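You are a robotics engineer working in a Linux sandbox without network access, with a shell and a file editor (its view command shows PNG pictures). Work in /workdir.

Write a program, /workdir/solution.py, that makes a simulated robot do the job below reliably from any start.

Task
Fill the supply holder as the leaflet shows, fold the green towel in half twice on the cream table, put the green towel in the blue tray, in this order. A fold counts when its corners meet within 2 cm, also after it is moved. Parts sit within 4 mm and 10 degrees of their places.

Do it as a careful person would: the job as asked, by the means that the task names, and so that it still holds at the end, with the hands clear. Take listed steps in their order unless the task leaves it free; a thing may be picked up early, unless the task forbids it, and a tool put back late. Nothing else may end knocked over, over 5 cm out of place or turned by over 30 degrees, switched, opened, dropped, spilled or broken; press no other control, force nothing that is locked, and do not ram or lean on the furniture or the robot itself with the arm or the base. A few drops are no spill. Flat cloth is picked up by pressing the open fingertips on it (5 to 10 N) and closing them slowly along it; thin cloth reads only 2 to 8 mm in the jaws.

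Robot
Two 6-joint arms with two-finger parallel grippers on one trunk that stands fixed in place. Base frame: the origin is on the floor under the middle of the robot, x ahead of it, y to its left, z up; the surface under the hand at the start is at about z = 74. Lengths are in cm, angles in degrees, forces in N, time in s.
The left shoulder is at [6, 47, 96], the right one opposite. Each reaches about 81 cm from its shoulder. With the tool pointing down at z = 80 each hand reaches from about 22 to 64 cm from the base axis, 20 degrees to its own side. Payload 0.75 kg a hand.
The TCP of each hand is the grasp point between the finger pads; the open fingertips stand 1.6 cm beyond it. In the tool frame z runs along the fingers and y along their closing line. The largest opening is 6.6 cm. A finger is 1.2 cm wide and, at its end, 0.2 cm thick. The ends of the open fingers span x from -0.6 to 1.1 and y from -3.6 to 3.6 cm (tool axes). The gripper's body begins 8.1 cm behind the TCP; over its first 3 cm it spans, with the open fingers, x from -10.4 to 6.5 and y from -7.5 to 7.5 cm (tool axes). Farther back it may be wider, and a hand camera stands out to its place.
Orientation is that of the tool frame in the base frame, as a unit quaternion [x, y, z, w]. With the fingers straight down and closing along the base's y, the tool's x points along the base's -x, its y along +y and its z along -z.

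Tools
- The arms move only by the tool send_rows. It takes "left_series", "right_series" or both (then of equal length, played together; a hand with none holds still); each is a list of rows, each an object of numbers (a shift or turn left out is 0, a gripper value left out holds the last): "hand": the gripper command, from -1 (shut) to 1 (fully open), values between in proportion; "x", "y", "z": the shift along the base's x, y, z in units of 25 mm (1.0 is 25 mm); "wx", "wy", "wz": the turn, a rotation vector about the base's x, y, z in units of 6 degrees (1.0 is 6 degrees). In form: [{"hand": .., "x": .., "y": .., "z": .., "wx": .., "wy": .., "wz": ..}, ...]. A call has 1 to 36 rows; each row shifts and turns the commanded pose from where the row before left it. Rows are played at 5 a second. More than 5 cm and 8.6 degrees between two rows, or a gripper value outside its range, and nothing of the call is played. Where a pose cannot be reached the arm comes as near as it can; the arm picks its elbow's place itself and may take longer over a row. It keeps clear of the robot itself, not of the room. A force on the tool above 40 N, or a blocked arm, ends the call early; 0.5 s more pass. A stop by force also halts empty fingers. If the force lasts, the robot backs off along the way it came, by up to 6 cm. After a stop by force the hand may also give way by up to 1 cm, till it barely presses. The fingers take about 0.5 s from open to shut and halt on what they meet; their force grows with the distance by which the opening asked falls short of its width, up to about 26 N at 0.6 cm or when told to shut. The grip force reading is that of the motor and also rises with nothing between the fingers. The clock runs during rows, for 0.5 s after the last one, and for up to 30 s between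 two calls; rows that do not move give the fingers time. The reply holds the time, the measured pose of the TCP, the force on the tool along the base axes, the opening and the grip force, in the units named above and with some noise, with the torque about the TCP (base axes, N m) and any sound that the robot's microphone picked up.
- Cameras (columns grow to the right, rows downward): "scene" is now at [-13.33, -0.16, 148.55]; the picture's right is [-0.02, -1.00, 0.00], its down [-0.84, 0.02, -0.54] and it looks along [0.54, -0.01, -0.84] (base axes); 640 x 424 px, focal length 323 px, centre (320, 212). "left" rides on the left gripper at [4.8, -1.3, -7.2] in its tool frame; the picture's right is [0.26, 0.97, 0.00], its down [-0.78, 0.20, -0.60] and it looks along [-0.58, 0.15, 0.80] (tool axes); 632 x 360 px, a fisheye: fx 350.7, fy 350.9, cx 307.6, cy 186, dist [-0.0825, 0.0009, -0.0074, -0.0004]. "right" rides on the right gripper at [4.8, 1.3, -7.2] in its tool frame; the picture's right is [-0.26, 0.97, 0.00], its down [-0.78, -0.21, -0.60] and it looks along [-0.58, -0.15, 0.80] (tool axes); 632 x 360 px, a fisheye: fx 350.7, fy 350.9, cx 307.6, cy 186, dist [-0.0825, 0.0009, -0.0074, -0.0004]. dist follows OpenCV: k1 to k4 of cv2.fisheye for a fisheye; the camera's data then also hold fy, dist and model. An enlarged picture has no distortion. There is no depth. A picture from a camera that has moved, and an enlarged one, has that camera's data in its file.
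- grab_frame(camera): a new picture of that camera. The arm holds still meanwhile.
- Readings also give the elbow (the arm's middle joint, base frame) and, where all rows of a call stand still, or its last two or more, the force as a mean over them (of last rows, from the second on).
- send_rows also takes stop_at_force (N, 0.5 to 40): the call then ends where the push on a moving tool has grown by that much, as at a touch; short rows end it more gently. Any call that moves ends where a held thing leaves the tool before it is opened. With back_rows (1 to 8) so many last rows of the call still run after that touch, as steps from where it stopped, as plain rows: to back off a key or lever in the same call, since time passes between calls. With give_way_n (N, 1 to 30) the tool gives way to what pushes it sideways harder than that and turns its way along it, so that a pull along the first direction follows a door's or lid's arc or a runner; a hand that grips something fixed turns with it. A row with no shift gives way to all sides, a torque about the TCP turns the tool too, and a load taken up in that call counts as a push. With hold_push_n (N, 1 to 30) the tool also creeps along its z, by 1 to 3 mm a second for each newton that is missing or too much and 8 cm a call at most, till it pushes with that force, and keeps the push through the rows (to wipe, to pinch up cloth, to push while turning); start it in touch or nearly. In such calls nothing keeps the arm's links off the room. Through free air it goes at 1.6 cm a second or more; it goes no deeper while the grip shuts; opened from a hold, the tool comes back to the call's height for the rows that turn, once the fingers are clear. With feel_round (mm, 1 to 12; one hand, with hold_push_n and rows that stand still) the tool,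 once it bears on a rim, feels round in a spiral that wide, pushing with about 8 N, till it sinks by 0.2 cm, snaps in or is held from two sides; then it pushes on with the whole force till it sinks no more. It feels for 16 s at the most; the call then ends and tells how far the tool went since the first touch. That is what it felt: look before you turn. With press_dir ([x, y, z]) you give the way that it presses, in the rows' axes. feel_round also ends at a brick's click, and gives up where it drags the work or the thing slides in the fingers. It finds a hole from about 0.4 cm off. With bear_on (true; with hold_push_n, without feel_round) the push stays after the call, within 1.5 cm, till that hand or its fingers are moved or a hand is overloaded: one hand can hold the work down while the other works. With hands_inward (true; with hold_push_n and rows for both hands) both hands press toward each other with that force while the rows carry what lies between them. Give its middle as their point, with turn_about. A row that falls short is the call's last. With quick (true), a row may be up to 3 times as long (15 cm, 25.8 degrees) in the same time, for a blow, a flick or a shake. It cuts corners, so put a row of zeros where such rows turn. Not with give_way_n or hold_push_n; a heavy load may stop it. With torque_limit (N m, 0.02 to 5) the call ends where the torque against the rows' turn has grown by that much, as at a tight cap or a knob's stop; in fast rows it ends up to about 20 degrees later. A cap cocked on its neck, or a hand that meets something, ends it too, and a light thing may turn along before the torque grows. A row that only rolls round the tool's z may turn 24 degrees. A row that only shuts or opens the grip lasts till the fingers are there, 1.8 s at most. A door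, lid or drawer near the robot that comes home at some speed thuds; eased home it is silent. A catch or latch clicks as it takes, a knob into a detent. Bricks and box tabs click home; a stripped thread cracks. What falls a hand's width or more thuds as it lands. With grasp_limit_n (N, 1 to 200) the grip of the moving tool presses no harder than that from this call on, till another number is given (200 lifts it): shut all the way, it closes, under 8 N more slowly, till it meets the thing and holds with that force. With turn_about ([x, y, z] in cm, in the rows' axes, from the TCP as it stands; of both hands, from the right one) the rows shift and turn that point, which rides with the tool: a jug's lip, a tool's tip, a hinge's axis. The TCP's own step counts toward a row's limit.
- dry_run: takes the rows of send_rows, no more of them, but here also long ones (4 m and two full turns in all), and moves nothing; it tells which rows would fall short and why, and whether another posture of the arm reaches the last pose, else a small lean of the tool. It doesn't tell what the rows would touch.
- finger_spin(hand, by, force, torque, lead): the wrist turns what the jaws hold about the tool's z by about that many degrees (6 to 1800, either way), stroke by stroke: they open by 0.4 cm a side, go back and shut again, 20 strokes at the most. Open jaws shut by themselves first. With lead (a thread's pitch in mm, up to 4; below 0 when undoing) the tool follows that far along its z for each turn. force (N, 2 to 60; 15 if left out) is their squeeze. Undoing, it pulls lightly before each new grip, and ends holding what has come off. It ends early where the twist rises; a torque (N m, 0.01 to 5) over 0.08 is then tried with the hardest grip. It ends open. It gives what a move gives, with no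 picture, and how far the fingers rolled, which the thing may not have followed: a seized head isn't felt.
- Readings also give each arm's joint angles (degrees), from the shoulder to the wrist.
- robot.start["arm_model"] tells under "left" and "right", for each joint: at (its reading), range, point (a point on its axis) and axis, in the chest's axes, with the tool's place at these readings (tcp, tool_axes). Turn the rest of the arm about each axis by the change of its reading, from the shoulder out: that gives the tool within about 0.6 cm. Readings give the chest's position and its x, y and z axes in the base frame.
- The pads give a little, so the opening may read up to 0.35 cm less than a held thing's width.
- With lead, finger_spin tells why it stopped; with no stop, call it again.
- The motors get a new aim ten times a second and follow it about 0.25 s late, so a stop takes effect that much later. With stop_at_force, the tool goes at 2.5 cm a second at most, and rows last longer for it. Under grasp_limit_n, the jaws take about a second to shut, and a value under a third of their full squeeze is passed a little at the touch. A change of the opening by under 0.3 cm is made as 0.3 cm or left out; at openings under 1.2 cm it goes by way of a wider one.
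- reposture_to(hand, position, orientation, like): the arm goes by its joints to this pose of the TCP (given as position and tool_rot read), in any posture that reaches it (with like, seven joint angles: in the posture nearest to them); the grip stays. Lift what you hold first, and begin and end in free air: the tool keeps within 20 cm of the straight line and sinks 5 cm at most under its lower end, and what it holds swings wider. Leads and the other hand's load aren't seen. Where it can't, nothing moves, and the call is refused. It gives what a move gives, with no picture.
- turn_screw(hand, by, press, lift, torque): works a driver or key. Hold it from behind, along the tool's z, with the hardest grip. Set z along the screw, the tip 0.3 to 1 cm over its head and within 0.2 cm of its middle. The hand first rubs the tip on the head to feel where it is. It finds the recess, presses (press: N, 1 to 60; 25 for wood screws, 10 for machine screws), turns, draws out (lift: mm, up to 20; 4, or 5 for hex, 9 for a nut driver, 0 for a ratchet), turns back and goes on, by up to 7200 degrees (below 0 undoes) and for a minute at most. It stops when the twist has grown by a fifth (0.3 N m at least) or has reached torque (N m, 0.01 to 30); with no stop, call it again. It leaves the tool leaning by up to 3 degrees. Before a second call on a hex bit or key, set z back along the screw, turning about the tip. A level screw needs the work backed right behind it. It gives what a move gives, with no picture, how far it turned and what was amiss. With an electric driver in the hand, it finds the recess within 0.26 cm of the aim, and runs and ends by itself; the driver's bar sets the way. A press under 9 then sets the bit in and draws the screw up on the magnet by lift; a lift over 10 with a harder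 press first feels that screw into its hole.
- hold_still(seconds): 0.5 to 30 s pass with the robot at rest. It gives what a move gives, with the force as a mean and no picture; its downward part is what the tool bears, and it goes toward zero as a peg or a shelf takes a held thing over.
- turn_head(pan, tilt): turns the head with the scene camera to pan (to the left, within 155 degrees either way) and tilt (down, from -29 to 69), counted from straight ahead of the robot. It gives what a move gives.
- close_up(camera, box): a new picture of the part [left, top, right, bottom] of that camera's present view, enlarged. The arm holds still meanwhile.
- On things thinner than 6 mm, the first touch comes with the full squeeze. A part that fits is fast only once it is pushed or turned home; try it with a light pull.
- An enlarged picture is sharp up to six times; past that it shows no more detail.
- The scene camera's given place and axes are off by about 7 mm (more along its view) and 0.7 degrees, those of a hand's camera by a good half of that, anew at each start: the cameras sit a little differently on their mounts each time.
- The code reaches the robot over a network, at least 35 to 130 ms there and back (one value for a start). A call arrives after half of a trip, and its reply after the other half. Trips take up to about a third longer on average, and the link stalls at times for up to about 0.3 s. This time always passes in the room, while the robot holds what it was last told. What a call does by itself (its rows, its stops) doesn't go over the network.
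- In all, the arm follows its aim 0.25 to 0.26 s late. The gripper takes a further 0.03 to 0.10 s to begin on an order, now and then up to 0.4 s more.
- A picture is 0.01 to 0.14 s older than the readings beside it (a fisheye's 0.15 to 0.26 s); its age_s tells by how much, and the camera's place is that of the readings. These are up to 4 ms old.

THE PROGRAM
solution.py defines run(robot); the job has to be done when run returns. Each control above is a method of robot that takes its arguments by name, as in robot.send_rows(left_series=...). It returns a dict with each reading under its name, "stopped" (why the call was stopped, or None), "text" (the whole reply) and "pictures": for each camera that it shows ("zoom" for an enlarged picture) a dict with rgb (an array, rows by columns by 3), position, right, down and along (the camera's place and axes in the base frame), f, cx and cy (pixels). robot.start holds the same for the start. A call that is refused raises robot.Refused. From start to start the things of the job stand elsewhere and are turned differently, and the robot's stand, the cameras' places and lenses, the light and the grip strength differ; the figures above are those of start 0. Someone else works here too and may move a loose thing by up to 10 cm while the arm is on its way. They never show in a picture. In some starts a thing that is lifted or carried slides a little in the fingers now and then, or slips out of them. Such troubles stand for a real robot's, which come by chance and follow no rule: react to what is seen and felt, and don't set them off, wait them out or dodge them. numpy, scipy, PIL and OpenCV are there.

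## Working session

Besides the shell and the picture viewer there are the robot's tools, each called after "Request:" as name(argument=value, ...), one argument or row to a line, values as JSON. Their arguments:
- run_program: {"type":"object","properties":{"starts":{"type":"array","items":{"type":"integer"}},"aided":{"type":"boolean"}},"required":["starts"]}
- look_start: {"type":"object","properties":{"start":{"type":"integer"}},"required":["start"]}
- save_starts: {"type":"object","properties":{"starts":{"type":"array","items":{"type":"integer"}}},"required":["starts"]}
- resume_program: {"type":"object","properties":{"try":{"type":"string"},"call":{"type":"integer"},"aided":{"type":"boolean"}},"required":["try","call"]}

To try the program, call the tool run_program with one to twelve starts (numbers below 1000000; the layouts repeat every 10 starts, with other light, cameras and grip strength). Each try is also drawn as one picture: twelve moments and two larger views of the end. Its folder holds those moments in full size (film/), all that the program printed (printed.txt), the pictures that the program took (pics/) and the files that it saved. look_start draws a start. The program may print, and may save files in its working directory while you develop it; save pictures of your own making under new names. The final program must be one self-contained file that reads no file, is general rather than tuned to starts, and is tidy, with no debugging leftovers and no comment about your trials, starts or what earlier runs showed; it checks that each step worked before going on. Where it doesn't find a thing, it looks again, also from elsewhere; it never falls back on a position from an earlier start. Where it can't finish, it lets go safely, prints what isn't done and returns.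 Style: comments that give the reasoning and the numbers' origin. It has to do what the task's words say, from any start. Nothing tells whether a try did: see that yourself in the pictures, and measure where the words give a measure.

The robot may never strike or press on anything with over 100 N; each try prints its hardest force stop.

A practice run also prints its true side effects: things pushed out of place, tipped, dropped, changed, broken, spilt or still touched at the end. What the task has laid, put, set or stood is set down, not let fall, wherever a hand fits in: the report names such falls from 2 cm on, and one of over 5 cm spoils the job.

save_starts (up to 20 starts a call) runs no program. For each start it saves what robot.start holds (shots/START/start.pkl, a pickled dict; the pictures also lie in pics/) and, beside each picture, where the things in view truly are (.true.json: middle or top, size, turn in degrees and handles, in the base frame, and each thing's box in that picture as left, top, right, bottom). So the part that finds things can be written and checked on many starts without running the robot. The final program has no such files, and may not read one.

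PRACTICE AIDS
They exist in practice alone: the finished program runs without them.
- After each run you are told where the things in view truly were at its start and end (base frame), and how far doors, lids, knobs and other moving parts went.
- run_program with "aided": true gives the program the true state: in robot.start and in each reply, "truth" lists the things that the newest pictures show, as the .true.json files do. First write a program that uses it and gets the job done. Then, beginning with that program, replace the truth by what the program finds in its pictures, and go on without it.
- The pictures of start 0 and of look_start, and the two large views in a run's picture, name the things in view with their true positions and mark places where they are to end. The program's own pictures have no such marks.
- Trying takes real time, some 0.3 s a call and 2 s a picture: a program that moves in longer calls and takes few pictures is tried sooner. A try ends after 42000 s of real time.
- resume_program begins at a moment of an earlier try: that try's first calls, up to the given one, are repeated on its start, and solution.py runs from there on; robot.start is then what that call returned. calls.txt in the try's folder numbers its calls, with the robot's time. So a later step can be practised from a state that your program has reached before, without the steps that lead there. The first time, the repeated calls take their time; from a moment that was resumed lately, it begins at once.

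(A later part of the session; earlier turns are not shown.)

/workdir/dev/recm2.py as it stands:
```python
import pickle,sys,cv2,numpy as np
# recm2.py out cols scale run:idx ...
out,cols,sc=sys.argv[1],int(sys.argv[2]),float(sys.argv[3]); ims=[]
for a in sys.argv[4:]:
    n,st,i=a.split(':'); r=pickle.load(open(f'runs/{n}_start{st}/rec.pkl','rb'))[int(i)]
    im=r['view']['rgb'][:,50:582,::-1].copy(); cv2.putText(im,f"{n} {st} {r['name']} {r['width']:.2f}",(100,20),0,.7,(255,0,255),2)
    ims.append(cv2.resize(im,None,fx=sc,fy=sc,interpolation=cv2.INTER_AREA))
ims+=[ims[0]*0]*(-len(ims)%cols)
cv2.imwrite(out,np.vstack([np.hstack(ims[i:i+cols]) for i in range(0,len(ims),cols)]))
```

```bash
cd /workdir && for s in 321 324 327 329 325 328; do echo == $s; grep -E "REC (level|shut|raised|hung|pinned|opened|lifted|pat|patted) (5|6|7|8|9|1[0-9]) |SW " runs/079_start$s/log.txt | tail -13 | sed 's/^\[[0-9]*\] *//' | cut -c1-130; done; A=""; for s in 321 324 327 329 325 328; do for i in 5 6 8 9 11 15; do A="$A 079:$s:$i"; done; done; python3 dev/recm2.py pics/a.png 6 0.55 $A
```

```text
== 321
SW level w 6.42 tilt 3.8 in 5.81 out -0.6 F -5.4 16.9 T 0.38
REC level 5 6.42 [33.4, 0.5, 74.1]+[[0.3, -0.2, 0.2], [0.5, -0.7, 1.3], [-0.1, -1.5, 0.0]] max 1.6 top 76.1
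SW end w 0.77 tilt 7.7 in 5.91 out 5.15 F 9.4 16.0 T -0.05
REC shut 6 0.77 [33.1, -4.9, 74.2]+[[0.3, 0.0, 0.2], [-0.4, -0.6, 5.1], [0.2, -0.2, -0.1]] max 5.2 top 79.4
REC raised 7 0.46 [33.2, -5.1, 80.6]+[[0.4, 0.0, 0.3], [-0.2, -0.9, 5.0], [0.3, -0.2, -0.1]] max 5.2 top 85.6
REC hung 8 0.46 [33.6, -9.3, 96.0]+[[0.3, 0.0, 0.2], [-0.3, -0.9, 4.9], [0.2, -0.1, -0.2]] max 5.2 top 100.9
REC pinned 9 0.46 [35.5, -39.2, 75.4]+[[0.0, 0.3, 0.3], [0.8, -0.1, 5.0], [0.1, 0.3, -0.1]] max 5.2 top 80.4
REC opened 10 6.34 [39.9, -41.5, 75.5]+[[-1.4, 0.9, -1.0], [-2.1, 1.4, 1.2], [-0.3, 1.2, -0.7]] max 2.8 top 77.0
REC lifted 11 6.36 [39.4, -41.9, 74.7]+[[-1.5, 1.4, -0.2], [-2.6, 2.0, 1.6], [0.0, 1.1, -0.1]] max 3.6 top 77.0
REC pat 12 0.0 [39.4, -42.0, 74.9]+[[-2.1, 1.1, -0.2], [-2.4, 1.9, 0.7], [-0.1, 1.1, -0.3]] max 3.1 top 76.9
REC pat 13 0.0 [38.8, -42.2, 74.6]+[[-2.2, 1.4, 0.0], [-2.6, 2.2, 0.2], [0.5, 1.2, -0.1]] max 3.4 top 76.8
REC pat 14 0.0 [38.5, -42.2, 74.7]+[[-2.2, 1.5, -0.2], [-2.6, 2.3, 0.1], [0.7, 1.2, 0.0]] max 3.5 top 76.8
REC patted 15 0.0 [38.3, -42.3, 74.9]+[[-2.1, 1.5, -0.4], [-2.6, 2.3, 0.7], [0.8, 1.2, 0.2]] max 3.6 top 76.8
== 324
SW level w 6.43 tilt 3.4 in 5.74 out -0.68 F -1.7 17.6 T 0.0
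REC level 5 6.43 [34.5, 2.9, 74.1]+[[-0.2, -0.9, 0.5], [0.2, -1.5, 1.5], [0.4, -1.5, 0.0]] max 2.1 top 76.4
SW end w 1.0 tilt 7.6 in 6.21 out 5.22 F 7.9 17.2 T -0.15
REC shut 6 1.0 [34.7, -1.3, 74.2]+[[-1.1, -0.9, 3.5], [-0.7, -2.1, 3.8], [0.2, -1.3, 0.2]] max 4.4 top 78.0
REC raised 7 0.41 [34.5, -2.0, 80.7]+[[-0.5, -1.3, 3.8], [-0.1, -1.4, 4.0], [0.6, -1.1, 0.4]] max 4.2 top 84.7
REC hung 8 0.41 [34.5, -5.9, 96.1]+[[-0.5, -1.3, 3.8], [0.0, -1.4, 3.9], [0.6, -1.2, 0.4]] max 4.1 top 100.0
REC pinned 9 0.41 [35.1, -39.5, 75.9]+[[0.7, -0.2, 3.5], [0.8, 0.5, 3.7], [0.9, 0.8, 0.2]] max 3.8 top 79.6
REC opened 10 6.36 [37.9, -39.9, 74.6]+[[-0.7, 0.0, 2.6], [-0.4, 0.4, 2.7], [1.2, 0.8, 0.3]] max 3.1 top 78.5
REC lifted 11 6.39 [37.7, -39.9, 74.5]+[[-1.1, 0.1, 2.7], [-0.8, 0.5, 2.7], [1.2, 0.6, 0.8]] max 3.0 top 78.4
REC pat 12 0.0 [37.5, -39.8, 74.6]+[[0.1, -0.1, 2.8], [0.5, 0.3, 2.9], [1.4, 0.5, 0.0]] max 3.1 top 78.4
REC pat 13 0.0 [37.1, -40.8, 74.5]+[[-0.6, 1.1, 0.9], [-0.4, 1.3, 1.0], [1.6, 1.4, 0.1]] max 2.4 top 78.4
REC pat 14 0.0 [36.8, -40.7, 74.5]+[[-0.6, 1.0, 0.2], [-0.5, 1.4, 0.4], [1.9, 1.2, 0.1]] max 2.5 top 78.4
REC patted 15 0.0 [36.6, -40.6, 74.5]+[[-0.7, 0.8, 1.3], [-0.6, 1.3, 1.5], [1.9, 0.9, 0.5]] max 2.7 top 78.4
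== 327
SW level w 6.56 tilt 4.6 in 5.63 out -0.91 F -10.9 16.8 T -0.02
REC level 5 6.56 [41.1, 2.3, 74.2]+[[-0.3, -1.1, 0.4], [-0.4, -1.5, 0.9], [0.2, -1.4, -0.1]] max 1.8 top 76.6
SW end w 0.42 tilt 9.3 in 5.79 out 5.37 F 6.6 16.7 T 0.08
REC shut 6 0.42 [40.3, -3.8, 74.8]+[[0.6, 0.3, 3.1], [0.0, 0.3, 3.1], [0.2, -0.1, -0.2]] max 3.3 top 78.4
REC raised 7 0.42 [40.5, -3.8, 81.5]+[[1.2, 0.0, 3.0], [0.6, -0.5, 3.1], [0.1, -0.1, -0.2]] max 3.4 top 84.6
REC hung 8 0.38 [40.7, -8.1, 96.6]+[[1.1, 0.0, 3.0], [0.5, -0.5, 3.2], [0.1, -0.1, -0.2]] max 3.4 top 99.8
REC pinned 9 0.38 [46.1, -39.2, 76.0]+[[-0.1, 1.5, 2.9], [0.5, 0.9, 3.0], [0.1, 0.2, -0.2]] max 3.4 top 79.0
REC opened 10 6.37 [49.7, -39.7, 76.7]+[[0.7, 1.6, 2.5], [1.3, 0.6, 3.0], [0.9, 1.0, -1.3]] max 4.3 top 79.7
REC lifted 11 6.37 [47.7, -39.7, 74.5]+[[-0.7, 0.8, 1.8], [-0.7, 0.2, 1.8], [2.2, 1.0, 0.0]] max 3.5 top 77.1
REC pat 12 0.0 [46.7, -39.5, 74.5]+[[0.3, 0.6, 0.4], [0.4, 0.0, 0.7], [3.5, 2.8, -0.1]] max 4.5 top 76.9
REC pat 13 0.0 [46.5, -39.4, 74.5]+[[0.4, 0.4, 0.2], [0.5, -0.1, 0.7], [3.6, 2.7, -0.1]] max 4.5 top 76.9
REC pat 14 0.0 [46.3, -39.5, 74.4]+[[0.4, 0.5, 0.1], [0.5, -0.1, 0.2], [3.7, 2.8, 0.0]] max 4.6 top 76.9
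REC patted 15 0.0 [46.1, -39.6, 74.5]+[[0.4, 0.5, 0.2], [0.5, -0.1, 0.2], [3.8, 2.9, 0.0]] max 4.8 top 76.9
== 329
SW level w 6.48 tilt 3.4 in 5.73 out -0.74 F -7.8 15.2 T -0.0
REC level 5 6.48 [35.0, 1.1, 74.1]+[[0.4, -0.9, 0.4], [0.5, -1.4, 1.6], [0.4, -1.5, 0.0]] max 2.2 top 76.6
SW end w 0.69 tilt 7.6 in 6.1 out 5.41 F 7.9 16.1 T -0.04
REC shut 6 0.69 [34.2, -4.3, 74.5]+[[-0.4, -0.4, 4.0], [-1.5, -0.8, 3.0], [0.7, -0.5, 0.7]] max 4.0 top 78.7
REC raised 7 0.48 [34.7, -4.4, 81.3]+[[-0.4, -1.0, 3.8], [-1.2, -1.6, 2.8], [0.7, -0.5, 0.6]] max 3.9 top 85.5
REC hung 8 0.48 [34.4, -8.9, 96.1]+[[-0.4, -1.0, 3.9], [-1.2, -1.6, 2.9], [0.7, -0.4, 0.7]] max 4.0 top 100.2
REC pinned 9 0.45 [35.3, -39.5, 76.1]+[[1.2, -0.4, 3.8], [1.9, -1.1, 2.8], [0.6, 0.7, 0.5]] max 4.0 top 80.4
REC opened 10 6.36 [34.6, -39.8, 74.5]+[[0.8, -0.9, 3.0], [7.4, 0.8, 5.3], [1.4, -0.9, 0.2]] max 9.1 top 79.8
REC lifted 11 6.39 [33.9, -40.9, 74.5]+[[0.5, 0.1, 1.1], [2.4, -0.9, 1.3], [2.0, -0.4, 0.4]] max 2.9 top 77.6
REC pat 12 0.0 [33.8, -41.0, 74.5]+[[0.6, 0.2, 0.8], [2.5, -0.7, 1.1], [2.2, -0.5, 0.4]] max 2.8 top 77.6
REC pat 13 0.0 [33.5, -40.9, 74.5]+[[0.7, 0.2, 0.4], [2.5, -0.8, 0.6], [2.3, -0.7, 0.3]] max 2.7 top 77.6
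REC pat 14 0.0 [33.4, -40.8, 74.5]+[[0.7, 0.1, 0.4], [2.5, -0.8, 0.6], [2.3, -0.8, 0.1]] max 2.7 top 77.6
REC patted 15 0.0 [33.2, -40.8, 74.5]+[[0.7, 0.1, 0.4], [2.4, -0.8, 0.8], [2.4, -0.8, 0.4]] max 2.7 top 77.6
== 325
SW level w 6.44 tilt 3.7 in 5.85 out -0.57 F -4.4 17.1 T -0.11
REC level 5 6.44 [32.9, -0.4, 74.1]+[[-0.1, -0.6, 0.3], [0.0, -1.1, 1.4], [0.3, -1.3, 0.0]] max 1.8 top 76.3
SW end w 0.66 tilt 7.6 in 5.99 out 5.34 F 6.8 15.7 T -0.09
REC shut 6 0.66 [32.7, -6.0, 74.7]+[[0.2, 0.1, 0.1], [-0.4, -0.7, 4.5], [0.5, -0.2, -0.6]] max 5.2 top 79.2
REC raised 7 0.56 [32.7, -6.2, 81.3]+[[0.2, 0.1, 0.2], [-0.2, -1.1, 4.5], [0.5, -0.1, -0.6]] max 5.2 top 85.8
REC hung 8 0.56 [32.9, -10.4, 96.3]+[[0.2, 0.1, 0.2], [0.0, -1.1, 4.5], [0.5, -0.2, -0.6]] max 5.2 top 100.8
REC pinned 9 0.49 [35.5, -39.5, 75.2]+[[-0.1, -0.1, 0.3], [0.2, -0.1, 4.4], [-0.1, 0.4, -0.7]] max 5.1 top 79.6
REC opened 10 6.4 [37.7, -40.8, 74.5]+[[0.3, 0.0, 0.2], [-0.2, 0.6, 1.4], [1.6, 0.8, 0.0]] max 2.3 top 76.6
REC lifted 11 6.44 [37.3, -40.8, 74.5]+[[0.3, 0.0, 0.2], [-0.1, 0.6, 1.4], [1.6, 0.8, 0.0]] max 2.2 top 76.6
REC pat 12 0.0 [37.2, -41.0, 74.5]+[[0.2, 0.1, 0.4], [0.2, 0.8, 1.0], [1.6, 0.9, 0.0]] max 1.8 top 76.5
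REC pat 13 0.0 [37.0, -41.0, 74.7]+[[0.2, 0.1, 0.1], [0.1, 0.9, 0.4], [1.6, 0.8, -0.3]] max 1.8 top 76.5
REC pat 14 0.0 [36.9, -41.0, 74.5]+[[0.2, 0.1, 0.4], [0.0, 0.8, 0.4], [1.6, 0.8, 0.0]] max 1.8 top 76.5
REC patted 15 0.0 [36.8, -41.0, 74.5]+[[0.2, 0.0, 0.2], [0.0, 0.7, 0.7], [1.6, 0.8, 0.0]] max 1.8 top 76.5
== 328
SW level w 6.38 tilt 4.1 in 5.78 out -0.58 F -3.3 16.8 T 0.18
REC level 5 6.38 [34.6, 1.7, 74.2]+[[-0.2, -1.0, 0.2], [-0.2, -1.4, 1.1], [0.6, -1.3, -0.1]] max 1.8 top 76.6
SW end w 0.53 tilt 8.1 in 5.94 out 5.42 F 7.8 16.6 T -0.08
REC shut 6 0.53 [34.2, -3.9, 74.9]+[[-0.5, 0.3, 3.9], [-0.6, -0.7, 4.1], [0.8, -0.4, -0.4]] max 4.7 top 79.0
REC raised 7 0.48 [34.3, -4.2, 81.3]+[[-0.4, -0.4, 4.0], [-0.5, -1.1, 4.1], [0.9, -0.3, -0.4]] max 4.8 top 85.4
REC hung 8 0.48 [34.3, -8.3, 96.7]+[[-0.4, -0.4, 4.0], [-0.5, -1.1, 4.1], [0.9, -0.3, -0.3]] max 4.7 top 100.8
REC pinned 9 0.46 [35.6, -39.3, 75.4]+[[0.4, -0.6, 3.8], [1.3, -0.4, 4.0], [0.4, 0.8, -0.3]] max 4.6 top 79.4
REC opened 10 6.38 [38.0, -39.9, 74.5]+[[-0.2, -0.2, 1.6], [-0.2, 0.1, 2.4], [1.3, 1.5, 0.0]] max 3.2 top 76.9
REC lifted 11 6.42 [37.7, -39.9, 74.5]+[[-0.3, -0.1, 1.7], [-0.2, 0.1, 2.4], [1.4, 1.5, 0.0]] max 3.2 top 76.9
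REC pat 12 0.0 [37.2, -40.0, 74.6]+[[0.3, 0.0, 1.0], [0.4, 0.1, 1.3], [1.3, 1.0, -0.1]] max 1.9 top 76.4
REC pat 13 0.0 [36.9, -39.9, 74.9]+[[0.4, -0.1, 0.0], [0.4, 0.1, 0.2], [1.5, 0.7, -0.5]] max 1.7 top 76.4
REC pat 14 0.0 [36.9, -39.9, 74.5]+[[0.4, -0.2, 0.1], [0.4, 0.1, 0.1], [1.4, 0.7, -0.1]] max 1.6 top 76.4
REC patted 15 0.0 [36.6, -40.0, 74.5]+[[0.4, -0.1, 0.4], [0.4, 0.1, 0.8], [1.5, 0.7, 0.0]] max 1.7 top 76.3
```

View /workdir/pics/a.png

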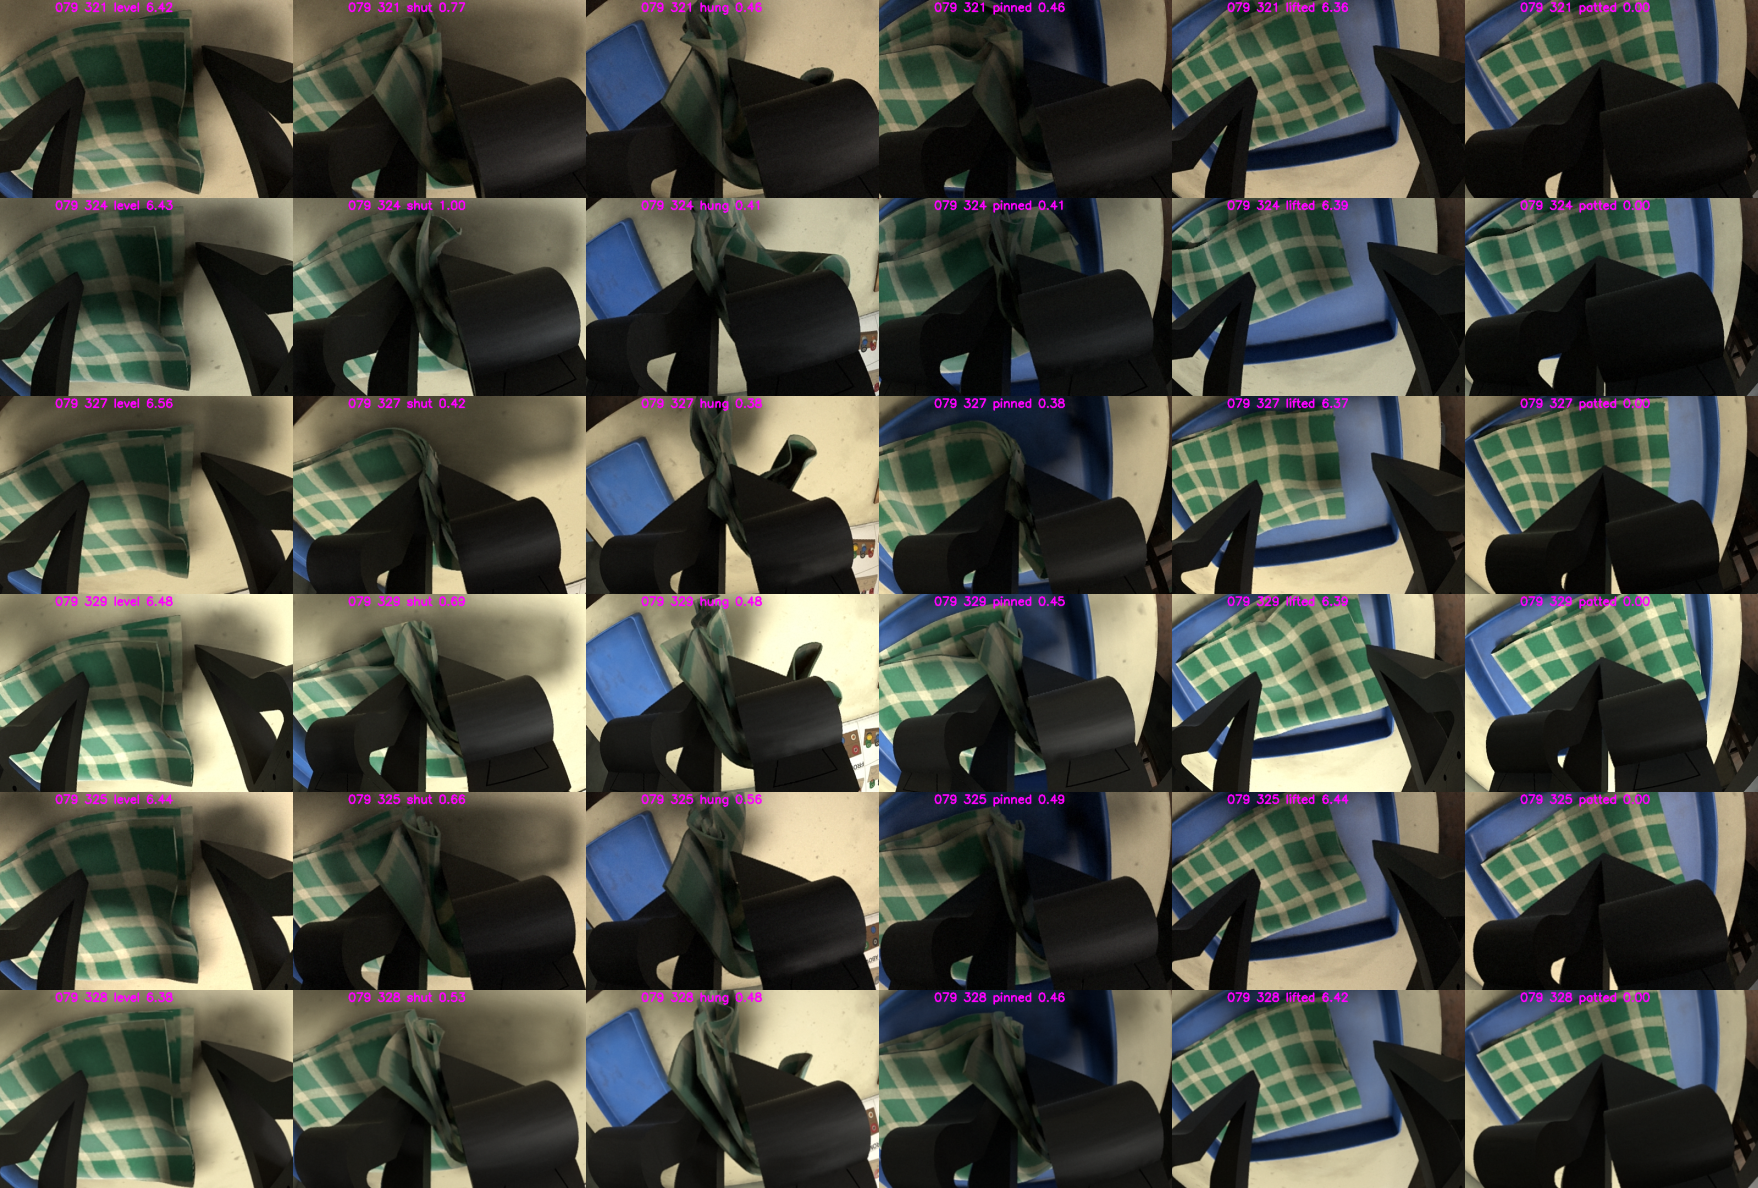

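```bash
cd /workdir && cat dev/exp34.py; for d in runs/062_*; do echo $d; grep -vE "sight|new towel|mount|level|SEEN" $d/log.txt | cut -c1-170 | grep -v "  shut" | head -14; done 2>/dev/null | head -90
```

```text
def run(robot):
    rig=Rig(robot); filler,F=survey(rig); rng=np.random.default_rng(int(abs(sum(robot.start['left_force'])*1e3+robot.start['left_position'][0]*1e4+robot.start['pictures']['scene']['rgb'].sum())))
    towel=look_for(rig,find_towel,'towel'); first_sighting(rig.left,towel); rig.park(); first_sighting(rig.right,towel); data=[]
    for k in range(3):
        if k: rig.park(); towel=look_for(rig,find_towel,'towel')
        w=float(rng.choice(P['w'])); off=rng.uniform(*P['off'],2).round(1)
        ends=(towel.corners[0]+towel.corners[3])/2,(towel.corners[1]+towel.corners[2])/2
        along,goals=unit(ends[0]-ends[1]),{}; ahead=np.cross(along,UP)
        for arm,end,o in zip(F.arms,ends,off):
            goals[arm]=end-arm.sign*3*along+o*ahead,rot(0.5*along)@tool(heading(along)-90-arm.sign*90)
        rig.move({arm:[tips(p,14,a),tips(p,7,a)] for arm,(p,a) in goals.items()},17,w)
        for arm in F.arms: sight_towel(arm,towel)
        c0=corners(rig)
        rig.move({arm:[tips(p,5,a)] for arm,(p,a) in goals.items()},17)
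        F.touch_down(goals,w); t0=[tipof(a) for a in F.arms]; cs(rig,towel.middle); c1=corners(rig)
        F.close(F.arms,w,0); t1=[tipof(a) for a in F.arms]
        views=[a.view(rig.call('grab_frame',camera=a.side)['pictures'][a.side]) for a in F.arms]; cs(rig,towel.middle); c2=corners(rig); ws=[a.width for a in F.arms]
        rig.call('send_rows',**{f'{a.side}_series':[{'hand':hand_value(v)} for v in np.linspace(1.2,6.6,7)]+[{}] for a in F.arms},**PRESS)
        rig.move({a:[(a.pose()[0]+9*UP,a.pose()[1])] for a in F.arms},12); cs(rig,towel.middle); c3=corners(rig)
        for i,(n,f) in enumerate(((0,3),(1,2))):
            log('P',k,'LR'[i],'w',w,'off',off[i],'at',round((t0[i]-goals[F.arms[i]][0])@ahead+off[i],2),'drift',round((t1[i]-t0[i])@ahead,2),'touch',(c1-c0)[[n,f]]@ahead,'gather',(c2-c1)[[n,f]]@ahead,'width',ws[i],'left',round(27.73-norm((c3[n]-c3[f])[:2]),1))
        data.append(dict(views=[{k:v for k,v in x.__dict__.items() if k!='maps'} for x in views],c=(c0,c1,c2,c3),along=along,towel={k:v for k,v in towel.view.__dict__.items() if k!='maps'},corners=towel.corners))
        _pickle.dump(data,open('data.pkl','wb'))
runs/062_start204
[333] P 0 L w 5.4 off -0.3 at -0.13 drift 0.36 touch [0.4 0. ] gather [ 2.21 -2.31] width 0.2 left 0.7
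[333] P 0 R w 5.4 off 0.8 at 1.39 drift 0.38 touch [0.7  0.11] gather [ 2.22 -2.21] width 0.48 left 0.9
[528] P 1 L w 5.4 off -0.2 at 0.17 drift 0.35 touch [0.51 0.09] gather [ 2.21 -1.81] width 0.77 left 0.8
[528] P 1 R w 5.4 off 0.4 at 1.04 drift 0.25 touch [0.58 0.22] gather [ 2.68 -1.62] width 0.48 left 1.1
[736] P 2 L w 6.0 off -0.3 at -0.14 drift 0.37 touch [0. 0.] gather [ 2.22 -1.91] width 0.37 left 0.6
[736] P 2 R w 6.0 off 0.8 at 0.98 drift 0.28 touch [0.2 0. ] gather [ 3.61 -2.2 ] width 0.61 left 1.8
runs/062_start205
[356] P 0 L w 4.8 off 0.5 at 1.15 drift 0.15 touch [0.8  0.28] gather [ 2.61 -1.6 ] width 0.28 left 0.6
[356] P 0 R w 4.8 off 0.3 at 0.95 drift 0.14 touch [0.5 0. ] gather [ 2.91 -1.51] width 0.25 left 0.5
[529] P 1 L w 6.0 off -0.6 at -0.15 drift 0.41 touch [0.2 0. ] gather [ 2.09 -1.72] width 0.21 left 0.7
[529] P 1 R w 6.0 off -0.6 at 0.2 drift 0.44 touch [0.89 0.41] gather [ 3.98 -3.42] width 0.22 left 1.7
[697] P 2 L w 4.8 off -0.6 at -0.42 drift 0.53 touch [0.22 0.  ] gather [ 2.15 -1.99] width 0.21 left 0.7
[697] P 2 R w 4.8 off -0.8 at -0.36 drift -0.0 touch [0.48 0.  ] gather [ 2.39 -0.29] width 0.21 left 0.9
runs/062_start206
[333] P 0 L w 4.8 off 0.6 at 1.15 drift 0.24 touch [0.7 0.2] gather [ 3.49 -1.4 ] width 0.23 left 3.3
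[333] P 0 R w 4.8 off 0.4 at 0.5 drift 0.3 touch [ 0.2 -0. ] gather [ 2.49 -1.4 ] width 0.23 left 0.3
[507] P 1 L w 5.4 off 0.4 at 0.59 drift 0.37 touch [-0.01  0.2 ] gather [ 0.7  -1.81] width 0.99 left 3.5
[507] P 1 R w 5.4 off 0.0 at 0.18 drift 0.31 touch [0.31 0.  ] gather [ 2.53 -1.42] width 0.61 left 1.1
[673] P 2 L w 4.8 off -0.6 at -0.59 drift 0.33 touch [-0.59  0.2 ] gather [ 2.76 -1.94] width 0.84 left 4.5
[673] P 2 R w 4.8 off -0.5 at -0.48 drift 0.45 touch [ 0.31 -0.1 ] gather [ 1.18 -1.32] width 0.84 left 1.3
runs/062_start207
[310] P 0 L w 5.4 off -0.6 at 0.03 drift 0.23 touch [0.81 0.18] gather [ 2.09 -2.1 ] width 0.5 left 0.7
[310] P 0 R w 5.4 off -0.4 at 0.41 drift 0.2 touch [0.81 0.11] gather [ 2.79 -2.42] width 0.48 left 1.3
[524] P 1 L w 6.0 off 0.2 at 0.51 drift 0.13 touch [0.43 0.37] gather [ 2.08 -1.72] width 0.59 left 0.4
[524] P 1 R w 6.0 off -0.2 at 0.53 drift 0.38 touch [0.69 0.  ] gather [ 3.76 -2.54] width 0.42 left 2.6
[678] P 2 L w 6.0 off -0.9 at -0.75 drift 0.56 touch [0.21 0.  ] gather [ 1.74 -2.31] width 0.44 left 0.8
[678] P 2 R w 6.0 off 0.2 at 0.68 drift 0.14 touch [0.69 0.  ] gather [ 3.39 -2.3 ] width 0.53 left 3.0
runs/062_start208
[427] P 0 L w 5.4 off -0.6 at -0.3 drift 0.47 touch [0.59 0.08] gather [ 1.97 -2.42] width 0.23 left 0.5
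[427] P 0 R w 5.4 off -0.8 at -0.2 drift 0.24 touch [0.71 0.27] gather [ 3.43 -0.94] width 0.33 left 0.9
[581] P 1 L w 6.0 off 0.0 at 0.43 drift 0.46 touch [0.55 0.15] gather [ 2.07 -1.13] width 0.59 left 0.4
[581] P 1 R w 6.0 off 0.9 at 1.23 drift 0.42 touch [0.27 0.02] gather [ 4.53 -4.46] width 0.49 left 6.7
[778] P 2 L w 6.0 off 0.6 at 1.06 drift 0.42 touch [0.44 0.07] gather [ 3.64 -2.63] width 0.63 left 3.9
[778] P 2 R w 6.0 off -0.5 at 0.28 drift 0.37 touch [ 0.73 -0.22] gather [3.14 0.98] width 0.69 left 6.2
runs/062_start209
[312] P 0 L w 6.0 off 0.3 at 0.37 drift 0.16 touch [ 0.41 -0.01] gather [ 2.62 -1.31] width 1.05 left 1.3
[312] P 0 R w 6.0 off -0.8 at -0.48 drift 0.28 touch [0.2 0. ] gather [ 2.91 -4.2 ] width 0.93 left 4.8
[533] P 1 L w 4.8 off -0.1 at 0.67 drift 0.15 touch [0.84 0.18] gather [ 1.62 -1.87] width 0.28 left 0.9
[533] P 1 R w 4.8 off 0.5 at 1.19 drift 0.12 touch [ 0.7 -0.1] gather [2.61 1.1 ] width 0.28 left 2.3
[691] P 2 L w 6.0 off -0.5 at -0.39 drift 0.28 touch [ 0.11 -0.01] gather [ 3.79 -2.59] width 0.62 left 4.2
[691] P 2 R w 6.0 off -0.4 at -0.2 drift 0.47 touch [0.4 0. ] gather [ 2.93 -0.95] width 0.53 left 3.5
runs/062_start210
[373] P 0 L w 6.0 off -0.7 at -0.56 drift 0.07 touch [0.2 0. ] gather [ 3.31 -1.8 ] width 0.38 left 0.4
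[373] P 0 R w 6.0 off 0.5 at 0.55 drift 0.52 touch [ 0.2 -0.1] gather [ 3.31 -0.99] width 0.36 left 0.5
[560] P 1 L w 6.0 off 0.7 at 1.05 drift 0.48 touch [0.51 0.09] gather [ 4.28 -2.89] width 0.24 left 3.1
[560] P 1 R w 6.0 off -0.1 at 0.62 drift 0.24 touch [0.59 0.11] gather [ 2.16 -1.39] width 0.22 left 0.5
[799] P 2 L w 5.4 off 0.3 at 0.41 drift 0.36 touch [0. 0.] gather [ 2.81 -2.4 ] width 0.24 left 4.9
[799] P 2 R w 5.4 off -0.7 at -0.62 drift 0.52 touch [ 0.2 -0.1] gather [ 1.7 -1.8] width 0.34 left 0.6
runs/062_start212
[406] P 0 L w 6.0 off -0.3 at -0.01 drift 0.11 touch [0.3 0. ] gather [ 3.95 -3.02] width 0.26 left 1.9
[406] P 0 R w 6.0 off 0.6 at 1.51 drift 0.43 touch [0.69 0.23] gather [ 2.34 -1.53] width 0.7 left 1.0
[630] P 1 L w 4.8 off 0.5 at 0.94 drift 0.14 touch [0.21 0.28] gather [ 2.55 -1.29] width 0.46 left 1.8
[630] P 1 R w 4.8 off -0.6 at -0.01 drift 0.07 touch [0.68 0.11] gather [ 1.16 -2.01] width 0.26 left 0.6
[795] P 2 L w 5.4 off -0.4 at 0.02 drift 0.15 touch [0.21 0.18] gather [ 3.09 -2.19] width 0.26 left 2.5
[795] P 2 R w 5.4 off -0.4 at -0.11 drift 0.33 touch [0.29 0.  ] gather [ 2.11 -1.7 ] width 0.23 left 0.7
```

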